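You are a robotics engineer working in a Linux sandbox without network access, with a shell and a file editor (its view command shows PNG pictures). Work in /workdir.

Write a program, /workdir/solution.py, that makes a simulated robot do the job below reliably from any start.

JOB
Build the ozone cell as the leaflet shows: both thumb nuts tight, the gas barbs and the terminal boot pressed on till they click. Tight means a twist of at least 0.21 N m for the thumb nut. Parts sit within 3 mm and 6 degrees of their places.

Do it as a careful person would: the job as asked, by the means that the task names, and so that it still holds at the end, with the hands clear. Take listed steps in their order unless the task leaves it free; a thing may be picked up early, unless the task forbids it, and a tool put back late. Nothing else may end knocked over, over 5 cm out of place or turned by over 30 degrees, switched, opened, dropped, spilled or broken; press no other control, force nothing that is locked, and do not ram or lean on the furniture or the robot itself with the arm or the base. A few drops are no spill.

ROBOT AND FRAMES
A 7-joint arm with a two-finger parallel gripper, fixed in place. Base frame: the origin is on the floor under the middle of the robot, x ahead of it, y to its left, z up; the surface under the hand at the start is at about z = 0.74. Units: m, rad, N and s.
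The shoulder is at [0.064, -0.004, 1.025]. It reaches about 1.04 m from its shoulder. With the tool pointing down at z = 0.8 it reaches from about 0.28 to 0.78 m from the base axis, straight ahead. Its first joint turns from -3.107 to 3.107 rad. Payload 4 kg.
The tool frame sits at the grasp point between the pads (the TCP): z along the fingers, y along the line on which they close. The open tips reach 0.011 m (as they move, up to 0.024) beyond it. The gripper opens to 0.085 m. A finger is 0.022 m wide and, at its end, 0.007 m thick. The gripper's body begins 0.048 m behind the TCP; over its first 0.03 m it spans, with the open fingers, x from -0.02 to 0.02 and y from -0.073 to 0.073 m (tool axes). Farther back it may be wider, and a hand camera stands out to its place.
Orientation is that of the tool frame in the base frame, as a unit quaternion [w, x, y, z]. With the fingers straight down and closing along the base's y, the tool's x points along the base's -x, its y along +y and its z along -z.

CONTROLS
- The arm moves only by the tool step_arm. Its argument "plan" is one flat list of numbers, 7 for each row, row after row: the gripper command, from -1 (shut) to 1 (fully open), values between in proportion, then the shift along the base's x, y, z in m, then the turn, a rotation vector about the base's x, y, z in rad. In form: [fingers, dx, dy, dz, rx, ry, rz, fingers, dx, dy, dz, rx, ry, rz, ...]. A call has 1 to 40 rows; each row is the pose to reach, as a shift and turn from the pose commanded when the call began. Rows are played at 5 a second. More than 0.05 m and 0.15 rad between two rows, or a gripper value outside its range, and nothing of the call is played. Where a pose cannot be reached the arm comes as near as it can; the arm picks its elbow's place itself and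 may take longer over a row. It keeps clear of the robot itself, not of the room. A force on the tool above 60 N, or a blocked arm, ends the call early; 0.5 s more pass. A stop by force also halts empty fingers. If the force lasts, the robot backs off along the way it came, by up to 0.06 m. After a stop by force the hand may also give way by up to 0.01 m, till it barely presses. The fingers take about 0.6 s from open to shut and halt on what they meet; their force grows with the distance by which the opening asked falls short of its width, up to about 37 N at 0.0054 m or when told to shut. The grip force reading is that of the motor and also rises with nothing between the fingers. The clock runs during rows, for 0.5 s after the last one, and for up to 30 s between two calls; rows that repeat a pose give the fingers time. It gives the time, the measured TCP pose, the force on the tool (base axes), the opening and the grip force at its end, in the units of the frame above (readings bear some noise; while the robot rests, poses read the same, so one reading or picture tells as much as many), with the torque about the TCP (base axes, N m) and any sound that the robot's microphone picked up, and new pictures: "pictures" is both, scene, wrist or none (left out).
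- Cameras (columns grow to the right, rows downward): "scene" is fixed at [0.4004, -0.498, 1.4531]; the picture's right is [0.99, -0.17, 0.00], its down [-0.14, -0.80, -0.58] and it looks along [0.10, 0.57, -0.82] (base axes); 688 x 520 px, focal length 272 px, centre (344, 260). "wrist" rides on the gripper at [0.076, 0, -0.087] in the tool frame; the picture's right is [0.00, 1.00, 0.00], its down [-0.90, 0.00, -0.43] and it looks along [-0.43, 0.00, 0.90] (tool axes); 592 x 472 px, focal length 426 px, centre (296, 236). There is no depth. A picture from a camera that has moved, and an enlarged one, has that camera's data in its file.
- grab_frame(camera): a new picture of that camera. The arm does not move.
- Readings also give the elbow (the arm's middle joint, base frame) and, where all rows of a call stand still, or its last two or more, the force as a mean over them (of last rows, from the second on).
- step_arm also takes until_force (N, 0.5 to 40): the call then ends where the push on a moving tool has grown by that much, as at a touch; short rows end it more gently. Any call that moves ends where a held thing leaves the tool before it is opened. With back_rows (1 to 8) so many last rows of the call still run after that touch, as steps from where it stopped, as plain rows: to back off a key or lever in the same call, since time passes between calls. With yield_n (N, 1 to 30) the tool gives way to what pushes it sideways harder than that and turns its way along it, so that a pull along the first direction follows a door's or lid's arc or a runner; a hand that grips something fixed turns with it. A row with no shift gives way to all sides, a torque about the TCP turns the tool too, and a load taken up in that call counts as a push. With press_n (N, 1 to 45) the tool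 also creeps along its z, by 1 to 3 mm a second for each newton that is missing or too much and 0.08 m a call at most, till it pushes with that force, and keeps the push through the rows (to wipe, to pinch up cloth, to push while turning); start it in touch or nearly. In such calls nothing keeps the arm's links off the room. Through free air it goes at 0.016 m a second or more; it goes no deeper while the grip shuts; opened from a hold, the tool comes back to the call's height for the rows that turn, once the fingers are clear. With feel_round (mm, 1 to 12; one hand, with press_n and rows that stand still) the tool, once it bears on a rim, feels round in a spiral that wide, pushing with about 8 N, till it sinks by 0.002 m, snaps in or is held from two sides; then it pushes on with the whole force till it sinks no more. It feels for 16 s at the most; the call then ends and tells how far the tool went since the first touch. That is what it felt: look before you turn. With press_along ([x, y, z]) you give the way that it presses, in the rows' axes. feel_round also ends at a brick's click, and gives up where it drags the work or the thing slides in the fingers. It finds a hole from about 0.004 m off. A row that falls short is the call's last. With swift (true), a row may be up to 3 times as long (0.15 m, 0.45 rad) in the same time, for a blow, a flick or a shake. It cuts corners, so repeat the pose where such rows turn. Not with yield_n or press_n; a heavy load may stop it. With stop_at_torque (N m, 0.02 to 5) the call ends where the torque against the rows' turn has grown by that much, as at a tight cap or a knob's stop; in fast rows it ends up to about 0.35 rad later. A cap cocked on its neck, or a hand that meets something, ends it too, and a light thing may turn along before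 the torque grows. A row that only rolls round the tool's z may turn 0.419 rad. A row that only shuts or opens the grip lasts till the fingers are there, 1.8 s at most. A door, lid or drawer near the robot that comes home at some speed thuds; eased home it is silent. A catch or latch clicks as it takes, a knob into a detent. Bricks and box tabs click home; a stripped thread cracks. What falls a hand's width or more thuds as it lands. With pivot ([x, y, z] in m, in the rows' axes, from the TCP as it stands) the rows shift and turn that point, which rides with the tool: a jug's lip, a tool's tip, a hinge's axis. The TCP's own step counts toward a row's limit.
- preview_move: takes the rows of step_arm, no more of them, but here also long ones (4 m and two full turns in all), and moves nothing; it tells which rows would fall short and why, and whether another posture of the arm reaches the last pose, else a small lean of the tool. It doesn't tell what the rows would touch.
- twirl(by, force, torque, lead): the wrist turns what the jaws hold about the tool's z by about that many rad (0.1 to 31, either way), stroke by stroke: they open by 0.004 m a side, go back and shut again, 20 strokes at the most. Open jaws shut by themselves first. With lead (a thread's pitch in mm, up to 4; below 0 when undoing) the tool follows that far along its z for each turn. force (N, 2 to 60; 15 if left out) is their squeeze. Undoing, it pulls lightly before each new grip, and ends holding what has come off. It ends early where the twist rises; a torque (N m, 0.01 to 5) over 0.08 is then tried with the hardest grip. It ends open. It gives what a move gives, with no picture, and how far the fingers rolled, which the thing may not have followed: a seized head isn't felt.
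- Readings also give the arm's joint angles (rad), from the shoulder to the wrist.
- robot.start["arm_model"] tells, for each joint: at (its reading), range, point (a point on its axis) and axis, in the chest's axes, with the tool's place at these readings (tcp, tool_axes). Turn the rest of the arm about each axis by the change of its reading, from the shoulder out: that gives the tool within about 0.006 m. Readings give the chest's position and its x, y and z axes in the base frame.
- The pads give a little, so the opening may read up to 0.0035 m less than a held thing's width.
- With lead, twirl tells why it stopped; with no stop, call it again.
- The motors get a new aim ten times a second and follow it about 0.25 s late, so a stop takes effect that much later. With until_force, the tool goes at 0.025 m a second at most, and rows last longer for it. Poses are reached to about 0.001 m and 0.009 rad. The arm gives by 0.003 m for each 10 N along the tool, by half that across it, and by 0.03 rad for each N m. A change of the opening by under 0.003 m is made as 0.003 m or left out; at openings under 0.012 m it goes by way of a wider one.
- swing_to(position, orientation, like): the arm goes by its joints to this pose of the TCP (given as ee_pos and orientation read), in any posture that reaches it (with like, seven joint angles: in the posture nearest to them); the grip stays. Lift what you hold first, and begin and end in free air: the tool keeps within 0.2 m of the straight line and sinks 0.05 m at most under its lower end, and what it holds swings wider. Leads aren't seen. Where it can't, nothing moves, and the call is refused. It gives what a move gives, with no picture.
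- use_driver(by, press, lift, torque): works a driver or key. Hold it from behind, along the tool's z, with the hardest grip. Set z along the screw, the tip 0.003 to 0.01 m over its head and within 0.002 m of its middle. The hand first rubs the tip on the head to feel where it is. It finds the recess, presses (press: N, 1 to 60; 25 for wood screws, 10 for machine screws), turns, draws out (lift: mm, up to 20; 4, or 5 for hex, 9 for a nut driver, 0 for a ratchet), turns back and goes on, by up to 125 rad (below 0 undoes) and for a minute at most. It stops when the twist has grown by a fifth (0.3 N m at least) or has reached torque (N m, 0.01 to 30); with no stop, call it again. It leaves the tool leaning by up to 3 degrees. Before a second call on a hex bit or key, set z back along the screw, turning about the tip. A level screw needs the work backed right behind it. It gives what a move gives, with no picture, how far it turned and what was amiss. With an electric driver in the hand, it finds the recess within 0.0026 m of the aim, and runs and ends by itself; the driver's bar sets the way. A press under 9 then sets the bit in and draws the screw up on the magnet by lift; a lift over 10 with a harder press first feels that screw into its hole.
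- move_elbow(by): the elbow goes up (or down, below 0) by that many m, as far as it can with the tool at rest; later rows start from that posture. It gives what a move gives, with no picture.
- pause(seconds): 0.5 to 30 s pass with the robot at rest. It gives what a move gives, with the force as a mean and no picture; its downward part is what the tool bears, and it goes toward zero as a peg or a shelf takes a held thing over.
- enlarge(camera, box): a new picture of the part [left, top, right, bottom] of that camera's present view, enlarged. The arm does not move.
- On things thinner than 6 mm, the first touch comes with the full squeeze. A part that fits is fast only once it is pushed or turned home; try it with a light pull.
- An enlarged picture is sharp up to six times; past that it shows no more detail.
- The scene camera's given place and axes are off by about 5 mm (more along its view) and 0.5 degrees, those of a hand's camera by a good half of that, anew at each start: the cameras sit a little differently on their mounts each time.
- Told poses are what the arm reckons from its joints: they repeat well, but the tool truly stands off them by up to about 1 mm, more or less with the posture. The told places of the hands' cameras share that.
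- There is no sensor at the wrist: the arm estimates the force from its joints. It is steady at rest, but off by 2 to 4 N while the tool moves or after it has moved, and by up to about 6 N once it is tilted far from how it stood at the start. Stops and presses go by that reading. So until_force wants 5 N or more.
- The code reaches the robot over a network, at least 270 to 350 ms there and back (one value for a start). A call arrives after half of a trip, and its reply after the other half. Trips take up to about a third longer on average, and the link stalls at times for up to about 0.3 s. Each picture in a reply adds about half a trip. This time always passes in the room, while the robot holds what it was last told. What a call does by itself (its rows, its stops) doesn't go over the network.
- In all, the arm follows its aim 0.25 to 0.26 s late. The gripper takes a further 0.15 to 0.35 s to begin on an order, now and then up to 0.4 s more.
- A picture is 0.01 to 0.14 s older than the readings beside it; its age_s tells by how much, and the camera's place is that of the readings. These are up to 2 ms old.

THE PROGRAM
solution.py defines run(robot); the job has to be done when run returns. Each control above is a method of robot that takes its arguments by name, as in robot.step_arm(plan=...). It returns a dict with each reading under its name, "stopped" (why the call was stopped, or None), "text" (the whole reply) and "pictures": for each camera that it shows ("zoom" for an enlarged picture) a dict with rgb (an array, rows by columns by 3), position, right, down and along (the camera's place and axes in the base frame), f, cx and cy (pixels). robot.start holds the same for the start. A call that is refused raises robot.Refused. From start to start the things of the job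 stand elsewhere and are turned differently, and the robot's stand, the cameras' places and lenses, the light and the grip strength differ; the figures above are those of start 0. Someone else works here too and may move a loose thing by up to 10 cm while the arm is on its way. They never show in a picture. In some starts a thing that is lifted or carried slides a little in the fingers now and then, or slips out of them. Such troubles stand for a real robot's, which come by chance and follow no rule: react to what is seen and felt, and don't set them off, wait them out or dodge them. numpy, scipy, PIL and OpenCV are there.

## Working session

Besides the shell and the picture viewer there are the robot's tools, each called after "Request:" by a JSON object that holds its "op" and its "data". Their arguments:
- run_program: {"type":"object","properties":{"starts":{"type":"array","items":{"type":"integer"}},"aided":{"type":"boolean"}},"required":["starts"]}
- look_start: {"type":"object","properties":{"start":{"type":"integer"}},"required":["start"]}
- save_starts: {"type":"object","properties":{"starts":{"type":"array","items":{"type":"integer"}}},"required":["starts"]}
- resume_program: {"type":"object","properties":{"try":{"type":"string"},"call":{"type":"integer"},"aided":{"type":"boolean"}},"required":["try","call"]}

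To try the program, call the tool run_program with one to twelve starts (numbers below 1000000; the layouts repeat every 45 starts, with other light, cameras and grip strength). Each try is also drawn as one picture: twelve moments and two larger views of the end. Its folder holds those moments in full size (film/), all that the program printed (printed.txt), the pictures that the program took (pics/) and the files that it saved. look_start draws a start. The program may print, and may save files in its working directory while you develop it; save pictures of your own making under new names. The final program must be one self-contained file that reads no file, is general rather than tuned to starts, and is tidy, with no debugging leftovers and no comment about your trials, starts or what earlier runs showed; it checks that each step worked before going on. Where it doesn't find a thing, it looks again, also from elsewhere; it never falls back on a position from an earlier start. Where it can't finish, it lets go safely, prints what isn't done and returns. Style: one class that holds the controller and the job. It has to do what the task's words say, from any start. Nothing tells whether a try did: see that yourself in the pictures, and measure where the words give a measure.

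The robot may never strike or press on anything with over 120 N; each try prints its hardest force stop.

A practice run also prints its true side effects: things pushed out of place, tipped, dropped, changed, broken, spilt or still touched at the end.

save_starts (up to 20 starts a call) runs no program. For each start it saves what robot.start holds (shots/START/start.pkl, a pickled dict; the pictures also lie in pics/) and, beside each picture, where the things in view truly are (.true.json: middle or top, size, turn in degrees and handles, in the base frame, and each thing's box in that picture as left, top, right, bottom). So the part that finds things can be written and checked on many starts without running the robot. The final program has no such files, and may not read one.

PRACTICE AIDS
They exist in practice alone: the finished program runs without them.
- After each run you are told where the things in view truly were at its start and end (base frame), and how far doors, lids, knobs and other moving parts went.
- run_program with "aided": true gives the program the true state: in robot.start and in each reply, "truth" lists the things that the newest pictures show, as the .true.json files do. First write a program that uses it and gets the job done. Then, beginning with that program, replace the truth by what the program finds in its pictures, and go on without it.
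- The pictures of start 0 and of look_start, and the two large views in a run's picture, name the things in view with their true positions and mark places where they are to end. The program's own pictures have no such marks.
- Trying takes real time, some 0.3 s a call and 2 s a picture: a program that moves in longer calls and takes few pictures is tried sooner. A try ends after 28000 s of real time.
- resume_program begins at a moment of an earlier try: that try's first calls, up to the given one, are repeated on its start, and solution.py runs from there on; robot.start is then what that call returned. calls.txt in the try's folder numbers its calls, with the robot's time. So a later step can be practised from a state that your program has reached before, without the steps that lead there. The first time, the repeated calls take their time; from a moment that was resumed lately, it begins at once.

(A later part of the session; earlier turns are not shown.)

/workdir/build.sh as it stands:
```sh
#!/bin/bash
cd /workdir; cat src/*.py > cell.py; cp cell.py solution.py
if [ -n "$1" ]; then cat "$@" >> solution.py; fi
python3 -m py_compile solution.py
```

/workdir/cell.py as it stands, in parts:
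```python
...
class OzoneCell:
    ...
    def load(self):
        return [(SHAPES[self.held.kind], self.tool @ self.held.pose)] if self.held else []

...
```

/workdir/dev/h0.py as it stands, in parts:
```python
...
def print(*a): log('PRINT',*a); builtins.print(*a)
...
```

```bash
cd /workdir; for d in runs/023* runs/024* runs/025* runs/026* runs/027*; do [ -f $d/log.txt ] && awk -v d=$d '/^==== step/{s=$3" "$4} /left the tool/{print d, s, substr($0,1,118)}' $d/log.txt; done | sed 's/runs\///; s/  */ /g' | cut -c1-140
```

```text
023_start0 0 seal #28 step_arm 1r t 70.7 [402.7 140.9 765. ] F [-0. 1. -0.] w 0.0304 5.2 stopped in row 1: the held thing left the 
023_start3 8 disc #167 step_arm 5r t 313.8 [485.4 478.7 861.7] F [-2. -0. 1.] w 0.0449 0.0 stopped in row 5: the held thing left th
023_start3 14 nut #280 step_arm 5r t 687.9 [732.6 -32.1 834.1] F [ 1. 1. -2.] w 0.0 29.9 stopped in row 4: the held thing left the 
025_start0 0 seal #28 step_arm 1r t 71.6 [397.6 150. 764.3] F [ 1. -0. 1.] w 0.0316 6.0 stopped in row 1: the held thing left the 
025_start0 0 seal #88 step_arm 1r t 173.2 [ 596.5 -103. 793. ] F [-1. -3. 3.] w 0.0204 0.1 stopped in row 1: the held thing left 
025_start0 0 seal #105 step_arm 1r t 201.3 [ 597.6 -102.3 792.6] F [-1. -3. 4.] w 0.0292 0.1 stopped in row 1: the held thing left
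025_start0 11 seal #313 step_arm 5r t 574.5 [336. 389.7 801.2] F [-0. 0. -2.] w 0.0304 0.0 stopped in row 2: the held thing left th
025_start0 11 seal #321 step_arm 5r t 587.4 [335.8 388.5 864.9] F [ 0. -0. -2.] w 0.0296 0.0 stopped in row 5: the held thing left th
025_start0 11 seal #352 step_arm 1r t 653.7 [304.6 343.3 763.9] F [ 1. -1. -1.] w 0.032 7.5 stopped in row 1: the held thing left the
025_start0 11 seal #378 step_arm 1r t 693.1 [ 608.6 -101.1 884.9] F [ 1. -1. -3.] w 0.0212 0.0 stopped in row 1: the held thing left
025_start1 0 seal #54 step_arm 1r t 123.3 [528.3 -77.1 792.4] F [-2. 3. 4.] w 0.03 0.1 stopped in row 1: the held thing left the t
025_start12 0 seal #28 step_arm 1r t 69.7 [671.1 234. 764. ] F [ 1. -1. 1.] w 0.0328 6.2 stopped in row 1: the held thing left the 
025_start12 0 seal #121 step_arm 1r t 228.9 [558.4 83.5 802.2] F [ 0. -2. 2.] w 0.0187 0.2 stopped in row 1: the held thing left th
025_start15 0 seal #54 step_arm 1r t 120.1 [645.2 -70.7 900.9] F [-1. 1. -0.] w 0.0195 0.1 stopped in row 1: the held thing left the
025_start5 0 seal #98 step_arm 1r t 166.8 [615.5 67.4 793.4] F [0. 2. 2.] w 0.0195 0.0 stopped in row 1: the held thing left the to
025_start5 0 seal #115 step_arm 1r t 192.6 [615.5 68.5 793.3] F [1. 1. 1.] w 0.0195 0.0 stopped in row 1: the held thing left the t
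025_start8 12 head #328 step_arm 5r t 583.6 [ 503. -236.9 866.7] F [ 1. -0. -0.] w 0.0184 2.8 stopped in row 5: the held thing left
026_start12 0 seal #28 step_arm 1r t 70.4 [671.5 234.5 764.2] F [ 0. -2. 2.] w 0.0324 6.9 stopped in row 1: the held thing left the 
026_start12 0 seal #58 step_arm 1r t 125.8 [556.9 84.2 794.6] F [ 1. 1. -0.] w 0.0158 22.8 stopped in row 1: the held thing left th
026_start12 8 disc #192 swing_to t 364.2 [561.3 269.4 913.6] F [ 1. -3. 1.] w 0.0205 2.5 the held thing left the tool; the commande
026_start12 11 seal #259 step_arm 1r t 473.6 [431.1 236.2 765.4] F [-0. -2. 1.] w 0.031 4.0 stopped in row 1: the held thing left the
026_start12 12 head #296 step_arm 5r t 528.1 [ 485.6 -205.6 844.1] F [ 1. -1. -1.] w 0.0 22.4 stopped in row 5: the held thing left t
026_start2 4 disc #124 step_arm 5r t 253.6 [535.4 -16.9 851. ] F [ 2. 1. -1.] w 0.0 19.9 stopped in row 5: the held thing left the 
026_start2 14 nut #333 swing_to t 786.4 [ 616. -152.4 906.2] F [ 3. -1. 2.] w 0.0 23.4 the held thing left the tool; the command
026_start2 14 nut #346 swing_to t 810.8 [ 358.9 -113.8 949.2] F [ 1. -1. 0.] w 0.0 24.8 the held thing left the tool; the command
026_start5 11 seal #266 step_arm 1r t 483.7 [373.2 333.4 764.1] F [ 0. -1. 0.] w 0.0317 7.2 stopped in row 1: the held thing left th
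026_start5 11 seal #292 step_arm 1r t 520.3 [621.4 56.4 885.2] F [3. 0. 1.] w 0.0184 0.1 stopped in row 1: the held thing left the t
026_start7 0 seal #28 step_arm 1r t 73.4 [400.2 165. 764.5] F [ 1. 1. -0.] w 0.0332 0.1 stopped in row 1: the held thing left the 
026_start9 11 seal #283 step_arm 1r t 504.9 [619.8 -0.4 885. ] F [0. 2. 1.] w 0.0201 0.0 stopped in row 1: the held thing left the t
027_start11 6 disc #219 step_arm 5r t 425.5 [552.2 380.4 852.2] F [ 1. -1. -2.] w 0.0 1.6 stopped in row 5: the held thing left the t
027_start11 18 fan #646 swing_to t 1566.3 [ 721.9 -304.6 1095.9] F [1. 0. 1.] w 0.034 3.0 the held thing left the tool; the commande
027_start13 3 spacer #128 swing_to t 260.1 [394.7 190.7 875.8] F [-0. 2. -0.] w 0.0 30.2 the held thing left the tool; the commanded 
027_start13 14 nut #407 step_arm 5r t 899.9 [ 453.7 -167.2 846.4] F [ 2. 0. -0.] w 0.0 30.6 stopped in row 4: the held thing left t
027_start16 0 seal #86 step_arm 1r t 182.3 [587.1 94.4 793.1] F [ 2. 3. -0.] w 0.0184 0.0 stopped in row 1: the held thing left the
027_start18 6 disc #213 step_arm 5r t 431.5 [345.1 275.7 831.8] F [-1. 2. -2.] w 0.0 0.1 stopped in row 4: the held thing left the t
027_start18 7 spacer #262 step_arm 3r t 521.3 [619.2 78.3 912.8] F [-2. -0. -3.] w 0.0171 2.2 stopped in row 3: the held thing left th
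027_start18 11 seal #359 step_arm 5r t 700.9 [562.6 376.1 839.7] F [ 0. 0. -3.] w 0.0301 0.0 stopped in row 4: the held thing left th
027_start18 11 seal #407 step_arm 1r t 781.0 [656.8 -91.1 885.1] F [-1. 0. -2.] w 0.0196 0.2 stopped in row 1: the held thing left th
```

```bash
cd /workdir; cat /tmp/ht/t.py /tmp/ht/t2.py | head -80
```

```text
import sys,pickle,runpy,numpy as np
G=runpy.run_path('/workdir/solution.py')
start=pickle.load(open('/workdir/shots/0/start.pkl','rb'))
class R:
    class Refused(Exception): pass
    start=start; n=0
    def swing_to(s,position,orientation,like):
        s.n+=1
        if s.n>4: raise RuntimeError('enough')
        return dict(start,ee_pos=position,orientation=orientation,stopped=None,**{'joint angles':like})
    def step_arm(s,**k): return dict(start,stopped=None)
    def grab_frame(s,**k): return start
G['run'](R())
import sys,runpy,pickle; sys.path.insert(0,'/workdir/dev')
G=runpy.run_path('/workdir/solution.py')
import dry
L=pickle.load(open('/workdir/dev/layouts.pkl','rb'))
c=dry.Dry(L[4]); c.robot.last={'truth':[{'name':'ceramic tube','centre':[1,2,3],'tilt':90,'foot_top_z':[1,2]}]}
G['with_drops'](c)
for s in dry.STEPS[:2]:
    try: c.install(s)
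    except RuntimeError as e: print(e)
c.look()
```

```bash
cd /workdir; python3 - <<'EOF'
import pickle,numpy as np,cv2
L=pickle.load(open('/workdir/dev/layouts.pkl','rb'))
for k,v in L.items():
    if 'bare' in v: v['inland']=np.where(v.pop('bare'),0.1,0.0)
pickle.dump(L,open('/workdir/dev/layouts.pkl','wb')); print(list(L),list(L[4]))
EOF
./build.sh dev/h0.py dev/t2.py; cd /tmp/ht && python3 t.py; python3 t2.py; tail -3 log.txt | cut -c1-200; cp -r /workdir/src /tmp/src_v2d
```

```text
[1, 2, 4, 5, 8, 12, 15, 17] ['cell', 'things', 'built', 'clutter', 'on_hand', 'inland']
The cell is not finished, as enough. Not done: seal, tube, disc, spacer, disc, spacer, disc, spacer, disc, spacer, disc, seal, head, nut, nut, boot, barb, barb, fan.
The hand could not withdraw, as enough.
cannot get tube[]
DROP tube f 0.3 at T[ 801.3 -221.8  864.2] cell T[ 620.1 -101.7  739.9]
TRUTH ceramic tube [1, 2, 3] tilt 90 [1, 2]
```

Request:
{"op": "run_program", "data": {"starts": [13,14,16,17,19,46,55,52], "aided": true}}

```text
start 13: the program ran to its end; ended at 1880 s after 761 calls; force stops 0; side effects: none; picture: runs/028_start13/film.png
truly, at the start (base frame, m): cell base middle [0.539, -0.054, 0.819], turned 2.0 degrees; tube seal middle [0.447, 0.1, 0.744], turned -119.0 degrees; tube seal middle [0.652, 0.151, 0.744], turned -90.0 degrees; ceramic tube middle [0.506, -0.454, 0.782], turned 71.0 degrees; cooling disc middle [0.521, 0.087, 0.745], turned 168.0 degrees; cell spacer middle [0.359, 0.087, 0.744], turned -130.0 degrees; cooling disc middle [0.524, 0.335, 0.745], turned 97.0 degrees; cell spacer middle [0.655, 0.059, 0.744], turned -153.0 degrees; cooling disc middle [0.429, 0.304, 0.745], turned 74.0 degrees; cell spacer middle [0.358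, 0.222, 0.744], turned 47.0 degrees; cooling disc middle [0.502, 0.205, 0.745], turned -19.0 degrees; cell spacer middle [0.639, 0.339, 0.744], turned -146.0 degrees; cooling disc middle [0.496, 0.456, 0.745], turned 61.0 degrees; cell head middle [0.469, -0.307, 0.75], turned 98.0 degrees; cell fan middle [0.36, -0.425, 0.77], turned -53.0 degrees; thumb nut middle [0.391, -0.078, 0.747], turned -64.0 degrees
truly, at the end (base frame, m): cell base middle [0.539, -0.054, 0.819], turned 3.0 degrees; cooling disc middle [0.538, -0.069, 0.792], turned 147.0 degrees; cooling disc middle [0.539, -0.068, 0.827], turned 63.0 degrees; cooling disc middle [0.539, -0.069, 0.809], turned 77.0 degrees; cooling disc middle [0.538, -0.069, 0.774], turned -22.0 degrees; cooling disc middle [0.539, -0.069, 0.845], turned 63.0 degrees; cell head middle [0.539, -0.07, 0.872], turned -177.0 degrees; cell fan middle [0.536, -0.009, 0.791], turned -87.0 degrees; thumb nut middle [0.472, -0.072, 0.884], turned -55.0 degrees; gas barb middle [0.572, -0.068, 0.891], turned -144.0 degrees; thumb nut middle [0.607, -0.066, 0.884], turned -89.0 degrees; gas barb middle [0.506, -0.071, 0.891], turned 79.0 degrees; terminal boot middle [0.539, -0.069, 0.892], turned 107.0 degrees
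The cell is built: both nuts are tight, and the boot, the barbs and the fan are home.

start 14: the program ran to its end; ended at 1587 s after 665 calls; force stops 1, the hardest at 60 N; side effects: none; picture: runs/028_start14/film.png
truly, at the start (base frame, m): cell base middle [0.539, 0.109, 0.819], turned -92.0 degrees; tube seal middle [0.516, -0.04, 0.744], turned 36.0 degrees; tube seal middle [0.648, 0.179, 0.744], turned -76.0 degrees; ceramic tube middle [0.655, -0.034, 0.782], turned -169.0 degrees; cooling disc middle [0.633, 0.259, 0.745], turned -175.0 degrees; cell spacer middle [0.491, 0.395, 0.744], turned -103.0 degrees; cooling disc middle [0.5, 0.313, 0.745], turned -100.0 degrees; cell spacer middle [0.365, 0.001, 0.744], turned -137.0 degrees; cooling disc middle [0.391, 0.419, 0.745], turned 31.0 degrees; cell spacer middle [0.367, 0.55, 0.744], turned 148.0 degrees; cooling disc middle [0.455, 0.525, 0.745], turned -111.0 degrees; cell spacer middle [0.654, 0.346, 0.744], turned -24.0 degrees; cooling disc middle [0.699, 0.432, 0.745], turned -157.0 degrees; cell head middle [0.43, -0.135, 0.75], turned -92.0 degrees; cell fan middle [0.366, -0.249, 0.77], turned -123.0 degrees; thumb nut middle [0.643, 0.036, 0.747], turned 75.0 degrees
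truly, at the end (base frame, m): cell base middle [0.539, 0.109, 0.819], turned -92.0 degrees; cooling disc middle [0.524, 0.108, 0.774], turned -174.0 degrees; cooling disc middle [0.524, 0.109, 0.827], turned -107.0 degrees; cooling disc middle [0.523, 0.109, 0.809], turned 12.0 degrees; cooling disc middle [0.523, 0.108, 0.845], turned -12.0 degrees; cooling disc middle [0.523, 0.109, 0.792], turned -133.0 degrees; cell head middle [0.524, 0.109, 0.872], turned 88.0 degrees; cell fan middle [0.397, -0.143, 0.747], turned -137.0 degrees; thumb nut middle [0.522, 0.041, 0.884], turned 14.0 degrees; thumb nut middle [0.526, 0.177, 0.884], turned -107.0 degrees; gas barb middle [0.523, 0.076, 0.891], turned -2.0 degrees; terminal boot middle [0.524, 0.109, 0.892], turned -133.0 degrees
The cell is not finished, as the fan could not be taken. Not done: fan.

start 16: the program ran to its end; ended at 528 s after 294 calls; force stops 5, the hardest at 66 N; side effects: none; picture: runs/028_start16/film.png
truly, at the start (base frame, m): cell base middle [0.614, 0.092, 0.819], turned -91.0 degrees; tube seal middle [0.73, 0.105, 0.744], turned -98.0 degrees; tube seal middle [0.651, -0.093, 0.744], turned 4.0 degrees; ceramic tube middle [0.43, -0.031, 0.782], turned -160.0 degrees; cooling disc middle [0.463, 0.447, 0.745], turned 3.0 degrees; cell spacer middle [0.548, 0.251, 0.744], turned 22.0 degrees; cooling disc middle [0.365, 0.135, 0.745], turned 157.0 degrees; cell spacer middle [0.462, 0.241, 0.744], turned -101.0 degrees; cooling disc middle [0.592, 0.349, 0.745], turned 48.0 degrees; cell spacer middle [0.685, 0.269, 0.744], turned 76.0 degrees; cooling disc middle [0.452, 0.106, 0.745], turned -82.0 degrees; cell spacer middle [0.527, -0.037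, 0.744], turned -89.0 degrees; cooling disc middle [0.713, 0.467, 0.745], turned 50.0 degrees; cell head middle [0.523, -0.137, 0.75], turned 175.0 degrees; cell fan middle [0.364, -0.264, 0.77], turned -68.0 degrees; thumb nut middle [0.39, -0.08, 0.747], turned -77.0 degrees
truly, at the end (base frame, m): cell base middle [0.614, 0.092, 0.819], turned -91.0 degrees; tube seal middle [0.632, 0.093, 0.765], turned -111.0 degrees; tube seal middle [0.599, 0.092, 0.77], turned -3.0 degrees; ceramic tube middle [0.599, 0.092, 0.818], turned 149.0 degrees; cooling disc middle [0.463, 0.447, 0.745], turned 3.0 degrees; cell spacer middle [0.548, 0.251, 0.744], turned 22.0 degrees; cooling disc middle [0.365, 0.135, 0.745], turned 157.0 degrees; cell spacer middle [0.462, 0.241, 0.744], turned -101.0 degrees; cooling disc middle [0.592, 0.349, 0.745], turned 48.0 degrees; cell spacer middle [0.685, 0.269, 0.744], turned 76.0 degrees; cooling disc middle [0.454, 0.108, 0.745], turned -84.0 degrees; cell spacer middle [0.527, -0.037, 0.744], turned -89.0 degrees; cooling disc middle [0.713, 0.467, 0.745], turned 50.0 degrees; cell head middle [0.523, -0.137, 0.75], turned 175.0 degrees; cell fan middle [0.364, -0.264, 0.77], turned -68.0 degrees; thumb nut middle [0.39, -0.08, 0.747], turned -77.0 degrees
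The cell is not finished, as the tube does not go home. Not done: tube, disc, spacer, disc, spacer, disc, spacer, disc, spacer, disc, seal, head, nut, nut, boot, barb, barb, fan.

start 17: the program ran to its end; ended at 1696 s after 710 calls; force stops 0; side effects: none; picture: runs/028_start17/film.png
truly, at the start (base frame, m): cell base middle [0.634, 0.011, 0.819], turned -118.0 degrees; tube seal middle [0.441, -0.06, 0.744], turned -84.0 degrees; tube seal middle [0.497, 0.397, 0.744], turned -137.0 degrees; ceramic tube middle [0.419, -0.231, 0.782], turned -91.0 degrees; cooling disc middle [0.447, 0.531, 0.745], turned -125.0 degrees; cell spacer middle [0.489, 0.231, 0.744], turned 25.0 degrees; cooling disc middle [0.676, 0.203, 0.745], turned -53.0 degrees; cell spacer middle [0.639, 0.482, 0.744], turned 71.0 degrees; cooling disc middle [0.693, 0.379, 0.745], turned -100.0 degrees; cell spacer middle [0.566, 0.159, 0.744], turned 10.0 degrees; cooling disc middle [0.413, 0.315, 0.745], turned -86.0 degrees; cell spacer middle [0.4, 0.232, 0.744], turned 26.0 degrees; cooling disc middle [0.6, 0.378, 0.745], turned -4.0 degrees; cell head middle [0.417, 0.086, 0.75], turned 64.0 degrees; cell fan middle [0.366, -0.22, 0.77], turned -124.0 degrees; thumb nut middle [0.479, -0.154, 0.747], turned 167.0 degrees
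truly, at the end (base frame, m): cell base middle [0.635, 0.011, 0.819], turned -117.0 degrees; cooling disc middle [0.621, 0.017, 0.827], turned -154.0 degrees; cooling disc middle [0.621, 0.017, 0.774], turned -44.0 degrees; cooling disc middle [0.621, 0.017, 0.845], turned 177.0 degrees; cooling disc middle [0.62, 0.018, 0.792], turned 143.0 degrees; cooling disc middle [0.621, 0.018, 0.809], turned -11.0 degrees; cell head middle [0.622, 0.018, 0.872], turned 63.0 degrees; cell fan middle [0.675, -0.009, 0.791], turned -117.0 degrees; thumb nut middle [0.59, -0.042, 0.884], turned -155.0 degrees; gas barb middle [0.607, -0.011, 0.891], turned 95.0 degrees; thumb nut middle [0.653, 0.078, 0.884], turned 150.0 degrees; gas barb middle [0.637, 0.048, 0.891], turned 97.0 degrees; terminal boot middle [0.621, 0.018, 0.892], turned 137.0 degrees
The cell is built: both nuts are tight, and the boot, the barbs and the fan are home.

start 19: the program ran to its end; ended at 1708 s after 684 calls; force stops 0; side effects: none; picture: runs/028_start19/film.png
truly, at the start (base frame, m): cell base middle [0.579, -0.031, 0.819], turned -41.0 degrees; tube seal middle [0.507, 0.272, 0.744], turned 4.0 degrees; tube seal middle [0.355, -0.14, 0.744], turned 101.0 degrees; ceramic tube middle [0.403, -0.324, 0.782], turned -157.0 degrees; cooling disc middle [0.4, 0.175, 0.745], turned -170.0 degrees; cell spacer middle [0.336, 0.397, 0.744], turned -99.0 degrees; cooling disc middle [0.387, -0.011, 0.745], turned 132.0 degrees; cell spacer middle [0.42, 0.09, 0.744], turned 38.0 degrees; cooling disc middle [0.371, 0.288, 0.745], turned 166.0 degrees; cell spacer middle [0.322, 0.166, 0.744], turned -31.0 degrees; cooling disc middle [0.621, 0.156, 0.745],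 turned 116.0 degrees; cell spacer middle [0.481, 0.385, 0.744], turned 64.0 degrees; cooling disc middle [0.651, 0.295, 0.745], turned 167.0 degrees; cell head middle [0.504, -0.338, 0.75], turned -93.0 degrees; cell fan middle [0.491, -0.548, 0.77], turned -121.0 degrees; thumb nut middle [0.513, -0.205, 0.747], turned -46.0 degrees
truly, at the end (base frame, m): cell base middle [0.579, -0.031, 0.819], turned -41.0 degrees; cooling disc middle [0.567, -0.042, 0.792], turned -175.0 degrees; cooling disc middle [0.568, -0.043, 0.845], turned -136.0 degrees; cooling disc middle [0.569, -0.041, 0.809], turned 154.0 degrees; cooling disc middle [0.568, -0.043, 0.774], turned 102.0 degrees; cooling disc middle [0.568, -0.043, 0.827], turned 142.0 degrees; cell head middle [0.569, -0.042, 0.872], turned -41.0 degrees; cell fan middle [0.608, 0.003, 0.791], turned -41.0 degrees; thumb nut middle [0.517, 0.002, 0.884], turned 34.0 degrees; gas barb middle [0.594, -0.063, 0.891], turned 75.0 degrees; thumb nut middle [0.62, -0.087, 0.884], turned -144.0 degrees; gas barb middle [0.544, -0.02, 0.891], turned -171.0 degrees; terminal boot middle [0.569, -0.043, 0.892], turned -25.0 degrees
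The cell is built: both nuts are tight, and the boot, the barbs and the fan are home.

start 46: the program ran to its end; ended at 1895 s after 762 calls; force stops 0; side effects: none; picture: runs/028_start46/film.png
truly, at the start (base frame, m): cell base middle [0.528, -0.104, 0.819], turned 174.0 degrees; tube seal middle [0.303, -0.129, 0.744], turned -39.0 degrees; tube seal middle [0.356, -0.051, 0.744], turned 24.0 degrees; ceramic tube middle [0.518, -0.242, 0.782], turned -163.0 degrees; cooling disc middle [0.318, 0.403, 0.745], turned 101.0 degrees; cell spacer middle [0.454, 0.418, 0.744], turned -102.0 degrees; cooling disc middle [0.351, 0.236, 0.745], turned -17.0 degrees; cell spacer middle [0.394, 0.113, 0.744], turned -101.0 degrees; cooling disc middle [0.721, 0.207, 0.745], turned 96.0 degrees; cell spacer middle [0.345, 0.038, 0.744], turned 20.0 degrees; cooling disc middle [0.521, 0.068, 0.745], turned -34.0 degrees; cell spacer middle [0.602, 0.156, 0.744], turned -4.0 degrees; cooling disc middle [0.669, 0.392, 0.745], turned -105.0 degrees; cell head middle [0.525, -0.537, 0.75], turned -112.0 degrees; cell fan middle [0.406, -0.467, 0.77], turned -56.0 degrees; thumb nut middle [0.393, -0.145, 0.747], turned 38.0 degrees
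truly, at the end (base frame, m): cell base middle [0.528, -0.104, 0.819], turned 174.0 degrees; cooling disc middle [0.53, -0.09, 0.792], turned 69.0 degrees; cooling disc middle [0.53, -0.09, 0.774], turned -42.0 degrees; cooling disc middle [0.529, -0.089, 0.809], turned 96.0 degrees; cooling disc middle [0.53, -0.089, 0.845], turned -145.0 degrees; cooling disc middle [0.53, -0.089, 0.827], turned -112.0 degrees; cell head middle [0.531, -0.089, 0.872], turned -6.0 degrees; cell fan middle [0.406, -0.467, 0.77], turned -56.0 degrees; thumb nut middle [0.597, -0.097, 0.884], turned 16.0 degrees; gas barb middle [0.563, -0.093, 0.891], turned 94.0 degrees; thumb nut middle [0.462, -0.082, 0.884], turned -28.0 degrees; gas barb middle [0.497, -0.649, 0.748], turned 84.0 degrees; terminal boot middle [0.53, -0.089, 0.892], turned 86.0 degrees
The cell is not finished, as the barb could not be taken. Not done: barb, fan.

start 55: the program ran to its end; ended at 1569 s after 648 calls; force stops 0; side effects: none; picture: runs/028_start55/film.png
truly, at the start (base frame, m): cell base middle [0.541, -0.005, 0.819], turned -98.0 degrees; tube seal middle [0.546, 0.136, 0.744], turned 93.0 degrees; tube seal middle [0.386, 0.053, 0.744], turned 114.0 degrees; ceramic tube middle [0.382, -0.051, 0.782], turned 1.0 degrees; cooling disc middle [0.4, 0.308, 0.745], turned 104.0 degrees; cell spacer middle [0.663, 0.087, 0.744], turned -4.0 degrees; cooling disc middle [0.556, 0.222, 0.745], turned 175.0 degrees; cell spacer middle [0.408, 0.428, 0.744], turned -83.0 degrees; cooling disc middle [0.463, 0.194, 0.745], turned 110.0 degrees; cell spacer middle [0.557, 0.364, 0.744], turned 151.0 degrees; cooling disc middle [0.602, 0.471, 0.745], turned 20.0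 degrees; cell spacer middle [0.304, 0.16, 0.744], turned 137.0 degrees; cooling disc middle [0.652, 0.326, 0.745], turned -125.0 degrees; cell head middle [0.385, -0.306, 0.75], turned 168.0 degrees; cell fan middle [0.398, -0.436, 0.77], turned -102.0 degrees; thumb nut middle [0.515, -0.492, 0.747], turned 133.0 degrees
truly, at the end (base frame, m): cell base middle [0.541, -0.006, 0.819], turned -98.0 degrees; cooling disc middle [0.527, -0.003, 0.827], turned 97.0 degrees; cooling disc middle [0.527, -0.004, 0.774], turned 165.0 degrees; cooling disc middle [0.528, -0.004, 0.792], turned 108.0 degrees; cooling disc middle [0.527, -0.004, 0.845], turned 26.0 degrees; cooling disc middle [0.527, -0.004, 0.809], turned -136.0 degrees; cell head middle [0.526, -0.004, 0.872], turned -98.0 degrees; cell fan middle [0.587, -0.012, 0.791], turned -98.0 degrees; thumb nut middle [0.517, -0.071, 0.884], turned -38.0 degrees; gas barb middle [0.522, -0.037, 0.891], turned -99.0 degrees; thumb nut middle [0.536, 0.064, 0.884], turned -83.0 degrees; gas barb middle [0.531, 0.028, 0.891], turned 129.0 degrees; terminal boot middle [0.527, -0.004, 0.892], turned 113.0 degrees
The cell is built: both nuts are tight, and the boot, the barbs and the fan are home.

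start 52: the program ran to its end; ended at 893 s after 437 calls; force stops 0; side effects: none; picture: runs/028_start52/film.png
truly, at the start (base frame, m): cell base middle [0.623, 0.101, 0.819], turned -75.0 degrees; tube seal middle [0.4, 0.165, 0.744], turned 91.0 degrees; tube seal middle [0.761, 0.335, 0.744], turned -17.0 degrees; ceramic tube middle [0.673, -0.04, 0.782], turned 178.0 degrees; cooling disc middle [0.708, 0.543, 0.745], turned -167.0 degrees; cell spacer middle [0.368, -0.013, 0.744], turned 170.0 degrees; cooling disc middle [0.411, 0.338, 0.745], turned 96.0 degrees; cell spacer middle [0.429, 0.236, 0.744], turned 96.0 degrees; cooling disc middle [0.656, 0.278, 0.745], turned -178.0 degrees; cell spacer middle [0.462, 0.064, 0.744], turned 139.0 degrees; cooling disc middle [0.585, 0.367, 0.745], turned 111.0 degrees; cell spacer middle [0.417, 0.415, 0.744], turned 28.0 degrees; cooling disc middle [0.461, 0.588, 0.745], turned 99.0 degrees; cell head middle [0.534, -0.194, 0.75], turned 87.0 degrees; cell fan middle [0.575, -0.382, 0.77], turned -90.0 degrees; thumb nut middle [0.46, -0.333, 0.747], turned 149.0 degrees
truly, at the end (base frame, m): cell base middle [0.623, 0.101, 0.819], turned -75.0 degrees; tube seal middle [0.761, 0.335, 0.744], turned -17.0 degrees; ceramic tube middle [0.608, 0.098, 0.811], turned -161.0 degrees; cooling disc middle [0.609, 0.097, 0.827], turned -151.0 degrees; cooling disc middle [0.609, 0.098, 0.792], turned 90.0 degrees; cooling disc middle [0.608, 0.097, 0.774], turned -10.0 degrees; cell spacer middle [0.609, 0.098, 0.836], turned 95.0 degrees; cooling disc middle [0.588, 0.25, 0.768], turned -167.0 degrees; cooling disc middle [0.609, 0.098, 0.809], turned 22.0 degrees; cell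 head middle [0.534, -0.194, 0.75], turned 87.0 degrees; cell fan middle [0.575, -0.382, 0.77], turned -90.0 degrees; thumb nut middle [0.46, -0.333, 0.747], turned 149.0 degrees; gas barb middle [0.452, -0.066, 0.748], turned -136.0 degrees; thumb nut middle [0.57, -0.044, 0.747], turned 157.0 degrees; terminal boot middle [0.578, -0.444, 0.75], turned 67.0 degrees
The cell is not finished, as the disc could not be taken. Not done: disc, seal, head, nut, nut, boot, barb, barb, fan.
```

```bash
cd /workdir; python3 dev/drops.py 028
```

```text
##### 028_start13
1 tube f0.54 h143: [d107 z12 t90] inf take park [d180 z12 t90] take park take
3 spacer f0.32 h125: [d40 z4 t180] take- U take
8 disc f0.45 h136: [d30 z5 t0] take
13 nut f0.42 h133: take
14 nut f0.43 h134: take
17 barb f0.29 h126:ssssssssssS! UssssS! UssS! UssssssssssssS! UssssS! take- take
18 fan f0.86 h184: [d181 z7 t180] take park [d221 z30 t90] take The cell is built: both nuts are tight, and the boot,
##### 028_start14
1 tube f0.5 h139: [d64 z42 t0] take [d88 z71 t0]
10 disc f0.47 h136: [d109 z5 t180] take [d222 z105 t180]
11 seal f0.97 h216: [d39 z25 t180] [d31 z25 t0]S! take
16 barb f0.9 h200: take
17 barb f0.69 h161: take
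18 fan f0.9 h163:ssss inf The cell is not finished, as the fan could not be take
##### 028_start16
0 seal f0.98 h197: [d53 z25 t0]S! take [d26 z128 t0]
1 tube f0.5 h139: [d164 z12 t90] take park [d501 z42 t180] take- take The cell is not finished, as the tube does not go home
##### 028_start17
0 seal f0.7 h155: [d62 z4 t180] take [d77 z129 t180]
1 tube f0.4 h132: [d75 z12 t90] take park [d275 z42 t180] take
4 disc f0.95 h174: [d40 z34 t0] [d47 z5 t0] take
5 spacer f0.36 h128: [d99 z4 t0] [d84 z4 t180] take
8 disc f0.97 h176: [d66 z26 t0] [d22 z69 t0]S! take
11 seal f0.33 h126: [d19 z4 t180] take [d270 z137 t179]
12 head f0.29 h122: [d28 z10 t0] take
13 nut f0.99 h198: [d284 z9 t175] take park [d259 z15 t90] take
16 barb f0.83 h210: take
18 fan f0.38 h92: [d87 z8 t180] inf take park [d50 z30 t90] take The cell is built: both nuts are tight, and the boot,
##### 028_start19
1 tube f0.31 h125: [d55 z42 t0] take
3 spacer f0.54 h142: [d35 z4 t0] take [d105 z43 t0]
8 disc f0.31 h124: [d17 z28 t90] take
11 seal f0.66 h152: [d68 z4 t0] [d120 z25 t0] take
12 head f0.67 h173: [d56 z10 t0] take [d93 z132 t0]
13 nut f0.95 h174: take
15 boot f0.85 h177: take
16 barb f0.57 h156: take
17 barb f0.32 h133: take
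18 fan f0.65 h88: [d107 z19 t25]S! UsS! take park [d190 z30 t90] take The cell is built: both nuts are tight, and the boot,
##### 028_start46
0 seal f0.25 h120: [d22 z12 t151] [d67 z4 t0] take
1 tube f0.59 h147: [d36 z36 t84]S! take park [d378 z42 t180] take
2 disc f0.88 h169: [d50 z18 t29]S! take [d33 z34 t0]
4 disc f0.6 h147: [d86 z5 t0] take
14 nut f0.57 h144: take- U take
15 boot f0.26 h129: take
16 barb f0.91 h197:ssssss take park take
##### 028_start52
1 tube f0.28 h122: [d54 z12 t90] take park take [d106 z71 t0]
2 disc f0.97 h196: take [d27 z34 t180]
3 spacer f0.55 h143: [d55 z4 t180] [d111 z4 t0] take
6 disc f0.63 h169: [d108 z52 t0] [d47 z28 t90]S! take
##### 028_start55
1 tube f0.41 h132: [d224 z12 t90] take park [d164 z42 t180] take
4 disc f0.43 h134: [d119 z34 t0] [d42 z5 t0] take
11 seal f0.51 h140: [d91 z25 t0] [d21 z4 t180] take
13 nut f0.65 h151: take
14 nut f0.26 h120: [d49 z7 t180] take- [d25 z7 t0] U take
18 fan f0.25 h94: [d94 z30 t90] take [d346 z112 t90] The cell is built: both nuts are tight, and the boot,
```

```bash
cd /workdir; cat dev/part.sh; f(){ grep -v '^      ' runs/$1/log.txt | sed -n "/==== step $2 /,/==== step $(( $2 + 1 )) /p" | grep -v 'swing_to.*[0-9] *$\|^observe  -> ()\|^scan.*-> ()\|grab_frame' | cut -c1-${3:-190}; }; f 028_start14 18 | awk '!s[$0]++' | head -50
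```

```text
#!/bin/bash
# part.sh run step : log of one step without the fits
awk -v s="==== step $2 " 'index($0,"==== step")==1{f=(index($0,s)==1)} f' /workdir/runs/$1/log.txt | grep -v "seek\|fit \[\|^== saved" | cut -c1-${3:-170}
==== step 18 fan
== saved step18 at call 552
plan (fan/u[ 366. -246.]s1.77 fan) -> plan(0.93 rest=None lean=10) 0.1s
   #553 step_arm 1r  t 1391.6 [521.1  26.8 944.6] F [ 0. -0. -1.] w 0.0684 0.1   
observe  -> (fan/u[ 366. -247.]s1.87) 0.3s
confirm (fan/u[ 366. -246.]s1.77) -> fan/u[ 366. -247.]s1.87 0.3s
plan (fan/u[ 366. -247.]s1.87 fan) -> plan(0.57 rest=None lean=10) 0.0s
   #557 step_arm 4r  t 1404.5 [ 367.9 -248.7  822.5] F [-2. -1.  1.] w 0.0684 0.0   
   #558 step_arm 1r {'until_force': 8} t 1406.2 [ 367.1 -248.4  801.6] F [-1. -1.  1.] w 0.0684 0.1   
   #559 step_arm 1r  t 1408.2 [ 367.4 -248.4  802. ] F [-0. -0.  1.] w 0.0599 35.6   
   #560 step_arm 5r  t 1410.1 [ 367.5 -248.7  902.3] F [ 0. -0. -1.] w 0.0599 35.6   
take (fan/u[ 366. -247.]s1.87 T[ 367.4 -248.1  801.7] 0.06) -> True 0.0s
   #561 step_arm 2r  t 1411.4 [ 367.  -248.1  982. ] F [ 1. -0. -2.] w 0.0599 35.4   
   #562 step_arm 11r  t 1414.4 [563.   72.7 964.9] F [-1. -1.  0.] w 0.0688 0.0  {'heard': 'thud'} 
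   #563 step_arm 2r  t 1416.8 [563.1  72.2 965.6] F [-2. -0.  0.] w 0.0 26.7   
DROP fan f 0.9 at T[557.2  76.9 903.2] cell T[524.6 111.3 741. ]
   #564 step_arm 1r  t 1418.5 [563.1  72.2 965.6] F [-2. -0. -0.] w 0.0677 0.0   
   #565 step_arm 1r  t 1420.2 [563.1  72.2 965.6] F [-2. -0. -0.] w 0.0851 0.0   
TRUTH cell fan [0.397, -0.143, 0.747] tilt 0 [0.74, 0.755]
   #568 step_arm 2r  t 1426.6 [ 492.3  102.6 1088.1] F [ 0. -1. -1.] w 0.0851 0.0   
   #572 step_arm 2r  t 1432.9 [ 390.1  152.9 1088.9] F [ 1.  0. -0.] w 0.0851 0.0   
observe  -> (block/u[ 594. -169.]s1.71 fan/l[ 398. -142.]s1.62) 0.4s
search (fan T[562.8  72.9 965.7]) -> None 5.9s
recover () -> None 5.9s
plan (fan/l[ 398. -142.]s1.62 fan) -> plan(0.84 rest=upright lean=10) 0.2s
   #576 step_arm 1r  t 1439.7 [ 593.7  -30.5 1088.2] F [-2.  0. -1.] w 0.0684 0.0   
observe  -> (fan/l[ 397. -142.]s1.79) 0.8s
confirm (fan/l[ 398. -142.]s1.62) -> fan/l[ 397. -142.]s1.79 0.9s
plan (fan/l[ 397. -142.]s1.79 fan) -> plan(inf) 0.2s
   #579 step_arm 1r  t 1445.2 [ 416.5 -162.7  861.7] F [-1. -1. -0.] w 0.0851 0.0   
observe  -> (fan/l[ 398. -143.]s1.78 block/u[ 594. -170.]s1.58) 0.2s
plan (fan/l[ 398. -143.]s1.78 fan) -> plan(0.82 rest=upright lean=10) 0.2s
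   #582 step_arm 1r  t 1450.6 [ 400.2  -69.7 1087.7] F [ 0.  1. -1.] w 0.0684 0.1   
observe  -> (fan/l[ 397. -142.]s1.83) 0.9s
confirm (fan/l[ 398. -143.]s1.78) -> fan/l[ 397. -142.]s1.83 0.9s
plan (fan/l[ 397. -142.]s1.83 fan) -> plan(inf) 0.2s
   #585 step_arm 1r  t 1456.8 [ 415.4 -162.2  862.5] F [ 0.  0. -1.] w 0.0851 0.1   
   #586 swing_to REFUSED it found no way there; nothing moved [-0.4  -0.22  0.    2.01  0.    0.92 -0.  ]
   #588 swing_to REFUSED it found no way there; nothing moved [-0.4  -0.22  0.    2.01  0.    0.92 -0.  ]
   #590 swing_to REFUSED it found no way there; nothing moved [-0.4  -0.22  0.    2.01  0.    0.92 -0.  ]
   #591 step_arm 1r  t 1462.7 [ 389.8 -141.4 1065.3] F [-1. -0. -2.] w 0.0851 0.0   
   #592 step_arm 1r  t 1464.2 [ 380.3 -136.5 1088.2] F [ 1. -0. -2.] w 0.0851 0.0   
observe  -> (fan/l[ 398. -142.]s1.85 block/u[ 588. -169.]s1.71) 0.2s
plan (fan/l[ 398. -142.]s1.85 fan) -> plan(0.84 rest=upright lean=10) 0.2s
   #594 step_arm 1r  t 1466.5 [ 379.5 -136.  1088. ] F [-0.  1. -1.] w 0.0684 0.1   
observe  -> (fan/l[ 396. -142.]s1.82) 0.8s
confirm (fan/l[ 398. -142.]s1.85) -> fan/l[ 396. -142.]s1.82 0.9s
plan (fan/l[ 396. -142.]s1.82 fan) -> plan(inf) 0.2s
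   #597 step_arm 1r  t 1473.1 [ 415.6 -162.5  862.3] F [-1. -1. -1.] w 0.0851 0.2   
observe  -> (fan/l[ 398. -143.]s1.81) 0.2s
```

```bash
cd /workdir; f(){ grep -v '^      ' runs/$1/log.txt | sed -n "/==== step $2 /,/==== step $(( $2 + 1 )) /p" | grep -v 'swing_to.*[0-9] *$\|^observe  -> ()\|^scan.*-> ()' | cut -c1-${3:-190}; }; f 028_start16 0 170 | head -120
```

```text
==== step 0 seal
== saved step0 at call 30
plan (seal/u[730. 106.]s1.85 seal) -> plan(0.34 rest=None lean=0) 0.2s
   #31 step_arm 1r  t 83.2 [ 600.7   94.7 1010.2] F [-0.  1. -1.] w 0.0425 0.1   
   #33 grab_frame
observe  -> (seal/u[730. 106.]s1.83 spacer/u[686. 268.]s1.73) 0.1s
confirm (seal/u[730. 106.]s1.85) -> seal/u[730. 106.]s1.83 0.1s
plan (seal/u[730. 106.]s1.83 seal) -> plan(0.17 rest=None lean=0) 0.2s
   #34 step_arm 4r  t 90.0 [730.4 105.1 791. ] F [0. 2. 0.] w 0.0425 0.0   
   #35 step_arm 1r {'until_force': 8} t 91.9 [730.  104.7 763.5] F [ 0.  0. -1.] w 0.0425 0.0   
   #36 step_arm 1r  t 93.4 [730.  104.7 763.7] F [ 0.  0. -1.] w 0.0308 14.3   
   #37 step_arm 5r  t 94.5 [729.4 104.7 788.7] F [ 2.  0. -1.] w 0.0301 0.1 stopped in row 2: the held thing left the tool; the commanded pose is now the measured one  
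   #38 step_arm 1r  t 95.9 [729.4 104.7 788.8] F [ 2. -1.  1.] w 0.0419 0.0   
   #39 step_arm 2r  t 97.1 [729.9 104.9 864.4] F [ 0.  2. -0.] w 0.0419 0.1   
take (seal/u[730. 106.]s1.83 T[730.2 105.9 764.5] 0.034) -> False 0.0s
plan (seal/u[730. 106.]s1.83 seal) -> plan(0.17 rest=None lean=0) 0.2s
   #40 step_arm 1r  t 98.3 [729.8 104.9 863.9] F [1. 1. 0.] w 0.0419 0.0   
   #41 grab_frame
observe  -> (seal/u[730. 106.]s1.84 spacer/u[686. 268.]s1.69) 0.1s
confirm (seal/u[730. 106.]s1.83) -> seal/u[730. 106.]s1.84 0.1s
plan (seal/u[730. 106.]s1.84 seal) -> plan(0.17 rest=None lean=0) 0.2s
   #42 step_arm 4r  t 100.7 [729.3 105.  791.6] F [ 1.  1. -1.] w 0.0419 0.0   
   #43 step_arm 1r {'until_force': 8} t 102.7 [729.4 105.1 764.2] F [ 2.  1. -1.] w 0.0419 0.0   
   #44 step_arm 1r  t 103.9 [729.6 105.  764.9] F [ 1.  2. -1.] w 0.0317 5.6   
   #45 step_arm 5r  t 105.7 [729.4 104.7 864.3] F [ 0.  1. -3.] w 0.0317 5.4   
take (seal/u[730. 106.]s1.84 T[730.2 105.9 764.6] 0.034) -> True 0.0s
   #46 step_arm 1r  t 106.8 [729.5 104.8 883.9] F [ 1.  0. -1.] w 0.0317 5.4   
   #47 step_arm 6r  t 108.8 [571.1  92.3 961.8] F [ 1.  0. -2.] w 0.0425 0.1  {'heard': 'thud'} 
   #48 step_arm 2r  t 110.4 [571.5  92.2 961.5] F [ 0. -0. -1.] w 0.0301 0.1   
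DROP seal f 0.98 at T[573.   91.5 936.7] cell T[599.1  92.7 740. ]
   #49 step_arm 1r  t 111.9 [571.5  92.2 961.5] F [ 0. -0. -1.] w 0.0425 0.0   
   #50 step_arm 1r  t 113.5 [571.5  92.2 961.5] F [ 0. -0. -1.] w 0.0851 0.0   
   #52 grab_frame
TRUTH tube seal [0.626, 0.096, 0.765] tilt 0 [0.761, 0.769]
TRUTH tube seal [0.651, -0.093, 0.744] tilt 0 [0.74, 0.748]
observe  -> (seal/u[652. -92.]s1.86 tube/u[431. -31.]s1.83 nut/u[391. -79.]s1.67 disc/u[366. 135.]s1.66 disc/u[592. 349.]s1.63 disc/u[453. 106.]s1.62 spacer/u[686. 269.]s
scan (view seal) -> (seal/u[627.  96.]s1.55) 0.8s
search (seal T[572.   93.3 961.7]) -> None 1.2s
recover () -> None 1.2s
plan (seal/u[652. -92.]s1.86 seal) -> plan(0.13 rest=None lean=0) 0.2s
   #53 step_arm 1r  t 122.1 [ 540.    86.6 1088.2] F [ 1. -0. -2.] w 0.0425 0.0   
   #55 grab_frame
observe  -> (seal/u[652. -92.]s1.85 barb/l[529. -41.]s1.26) 0.7s
confirm (seal/u[652. -92.]s1.86) -> seal/u[652. -92.]s1.85 0.8s
plan (seal/u[652. -92.]s1.85 seal) -> plan(0.06 rest=None lean=0) 0.2s
   #56 step_arm 4r  t 128.1 [651.6 -92.7 792.5] F [ 1.  1. -1.] w 0.0425 0.0   
   #57 step_arm 1r {'until_force': 8} t 130.0 [651.1 -92.9 764. ] F [ 1. -1. -1.] w 0.0425 0.1   
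   #58 step_arm 1r  t 132.5 [651.3 -92.9 764.9] F [ 1. -1. -1.] w 0.032 4.9   
   #59 step_arm 5r  t 134.3 [651.2 -93.3 864.6] F [-1.  1. -3.] w 0.0317 6.2   
take (seal/u[652. -92.]s1.85 T[651.6 -92.3 764.7] 0.034) -> True 0.0s
   #60 step_arm 3r  t 135.8 [651.5 -92.9 913.1] F [ 1. -1. -1.] w 0.0317 5.4   
   #62 step_arm 2r  t 139.2 [568.4  92.2 943. ] F [1. 2. 0.] w 0.0317 6.3   
   #63 grab_frame
TRUTH tube seal [0.568, 0.092, 0.922] tilt 0 [0.918, 0.926]
see_held (view) -> True 0.1s
see_base (view [1]) -> True 0.1s
   #64 step_arm 3r  t 141.3 [598.4  92.1 928.2] F [-0.  1.  0.] w 0.0317 6.1   
   #65 step_arm 1r {'until_force': 5} t 143.7 [598.7  92.1 905.9] F [1. 0. 0.] w 0.034 20.4   
   #66 step_arm 1r  t 145.0 [598.6  92.1 905.8] F [ 1.  0. -0.] w 0.034 38.7   
   #67 step_arm 1r {'until_force': 18} t 146.8 [599.6  92.1 889.4] F [-1.  0. 10.] w 0.034 39.2   
enter (seal T[598.8  93.  760.1] ([0. 0.] [-0.  0.] [0. 0.] [-0.  0.] [-0. -0.] [0. 0.] [ 0. -0.])) -> T[598.8  93.  760.1] 0.0s
insert (seal T[599.1  92.7 760. ]) -> T[598.8  93.  760.1] 0.3s
   #68 step_arm 1r  t 148.6 [599.6  92.1 889.2] F [ 0.  1. -0.] w 0.0428 0.1   
   #69 step_arm 2r  t 150.1 [598.5  91.9 943.4] F [ 0.  0. -1.] w 0.0428 0.1   
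   #70 step_arm 1r  t 151.2 [568.3  92.5 943.1] F [ 1.  2. -0.] w 0.0428 0.0   
   #71 grab_frame
TRUTH tube seal [0.599, 0.092, 0.868] tilt 0 [0.864, 0.873]
see_base (view [1]) -> True 0.1s
rise (seal T[ 0.  0. 20.] T[598.5  93.  784.9]) -> 0.104 0.5s
tamping (seal T[598.8  93.  760.1] 0.104) -> (T[587.1  95.3 792. ] 0) 0.5s
   #72 step_arm 1r  t 154.1 [568.6  92.4 943. ] F [ 1.  2. -0.] w 0.0275 0.1   
   #75 step_arm 1r  t 162.0 [587.3  94.2 949.4] F [ 1.  2. -2.] w 0.0275 0.0   
   #76 step_arm 2r {'until_force': 8} t 164.7 [586.5  94.5 903.6] F [1. 1. 0.] w 0.0275 0.1   
   #77 step_arm 1r  t 166.1 [586.6  94.6 903.6] F [1. 1. 0.] w 0.0196 0.1   
   #78 step_arm 3r {'until_force': 30.0} t 171.4 [587.2  94.8 800.5] F [-3.  2. 15.] w 0.02 0.1   
   #79 step_arm 1r  t 172.5 [587.   94.8 800.3] F [-6.  2. 20.] w 0.02 0.5   
   #80 step_arm 1r  t 173.5 [586.4  94.9 799.1] F [-10.   2.  26.] w 0.02 0.4   
   #81 step_arm 1r  t 174.5 [585.7  95.1 798.2] F [-15.   0.  32.] w 0.02 1.5   
   #82 step_arm 1r  t 175.6 [585.6  95.2 797.9] F [-17.   0.  38.] w 0.0203 1.8   
   #83 step_arm 1r  t 176.6 [585.5  95.5 797.7] F [-20.  -0.  45.] w 0.0203 2.3   
   #84 step_arm 1r  t 177.6 [586.2  95.  798.6] F [-1.  2.  1.] w 0.0196 0.1   
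push (T[587.1  95.3 792. ] 42) -> None 0.0s
   #85 step_arm 1r  t 178.6 [586.9  94.4 801.5] F [ 0.  1. -2.] w 0.0196 0.0   
   #86 step_arm 1r  t 179.8 [587.   94.6 801.5] F [ 0.  1. -2.] w 0.0275 0.1   
   #87 step_arm 4r  t 181.6 [586.6  94.9 950.2] F [ 1.  1. -2.] w 0.0275 0.0   
tamp (seal T[587.1  95.3 792. ] 0.104 0 42) -> 0.00658 0.1s
   #88 step_arm 1r  t 183.1 [586.5  94.7 949.8] F [ 1.  1. -2.] w 0.0416 0.0   
   #90 grab_frame
TRUTH tube seal [0.627, 0.095, 0.768] tilt 10 [0.76, 0.775]
TRUTH tube seal [0.599, 0.092, 0.771] tilt 11 [0.763, 0.779]
see_base (view [1]) -> True 0.4s
rise (seal T[ 0.  0. 20.] T[587.1  95.3 792. ]) -> 0.00409 0.9s
tamping (seal T[600.3  92.6 760.2] 0.00409) -> (T[588.5  94.9 792.1] 0) 0.5s
   #91 step_arm 1r  t 187.9 [557.1 100.6 949.6] F [ 1.  1. -2.] w 0.0275 0.0   
   #92 step_arm 1r  t 188.9 [557.1 100.6 949.6] F [ 1.  1. -2.] w 0.0275 0.0   
   #93 step_arm 1r  t 190.0 [587.5  94.4 949.7] F [ 0.  2. -2.] w 0.0275 0.1   
   #94 step_arm 4r {'until_force': 8} t 196.6 [586.7  95.  804.2] F [ 0.  3. -2.] w 0.0275 0.1   
   #95 step_arm 1r  t 198.0 [586.7  94.9 804.2] F [ 0.  3. -2.] w 0.0196 0.1   
   #96 step_arm 1r {'until_force': 30.0} t 199.3 [586.5  94.5 798.7] F [-4.  2. 11.] w 0.0196 0.1   
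   #97 step_arm 1r  t 200.3 [586.4  94.6 798.5] F [-8.  2. 16.] w 0.0196 0.5   
   #98 step_arm 1r  t 201.4 [586.2  94.8 798. ] F [-11.   1.  23.] w 0.02 1.0   
   #99 step_arm 1r  t 202.4 [586.1  94.9 797.6] F [-13.   1.  30.] w 0.02 1.7   
   #100 step_arm 1r  t 203.4 [585.8  95.  796.9] F [-15.   0.  36.] w 0.0203 2.5   
   #101 step_arm 1r  t 204.4 [585.7  95.  796.5] F [-18.  -0.  43.] w 0.0209 3.5   
   #102 step_arm 1r  t 205.5 [585.8  95.2 796.3] F [-21.  -1.  49.] w 0.0209 4.9   
   #103 step_arm 1r  t 207.2 [586.4  94.4 798.3] F [ 1.  2. -1.] w 0.0196 0.0 stopped in row 1: the held thing left the tool; the commanded pose is now the measured one  
push (T[588.5  94.9 792.1] 48) -> None 0.0s
   #104 step_arm 1r  t 208.2 [586.1  94.5 801.3] F [-1.  2. -3.] w 0.0196 0.1   
   #105 step_arm 1r  t 209.7 [586.3  94.4 801.5] F [-1.  2. -3.] w 0.0275 0.0   
   #106 step_arm 4r  t 211.4 [586.4  94.2 949.7] F [ 0.  2. -3.] w 0.0275 0.0   
tamp (seal T[588.5  94.9 792.1] 0.00409 0 48) -> 0.00637 0.0s
   #107 step_arm 1r  t 212.8 [586.6  94.4 949.6] F [-0.  3. -4.] w 0.0416 0.1   
   #108 step_arm 1r  t 213.9 [557.8 100.5 949.5] F [ 2.  2. -2.] w 0.0416 0.0   
   #109 grab_frame
see_base (view [1]) -> True 0.1s
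rise (seal T[ 0.  0. 20.] T[588.5  94.9 792.1]) -> 0.00384 0.6s
tamping (seal T[600.2  92.3 760.3] 0.00384) -> (T[588.4  94.6 792.1] 0) 0.5s
   #110 step_arm 1r  t 216.9 [558.  100.2 949.2] F [ 2.  2. -1.] w 0.0275 0.0   
   #111 step_arm 1r  t 218.0 [558.  100.2 949.2] F [ 2.  2. -1.] w 0.0275 0.1   
   #112 step_arm 1r  t 219.0 [587.2  94.3 948.9] F [ 0.  2. -2.] w 0.0275 0.1   
```

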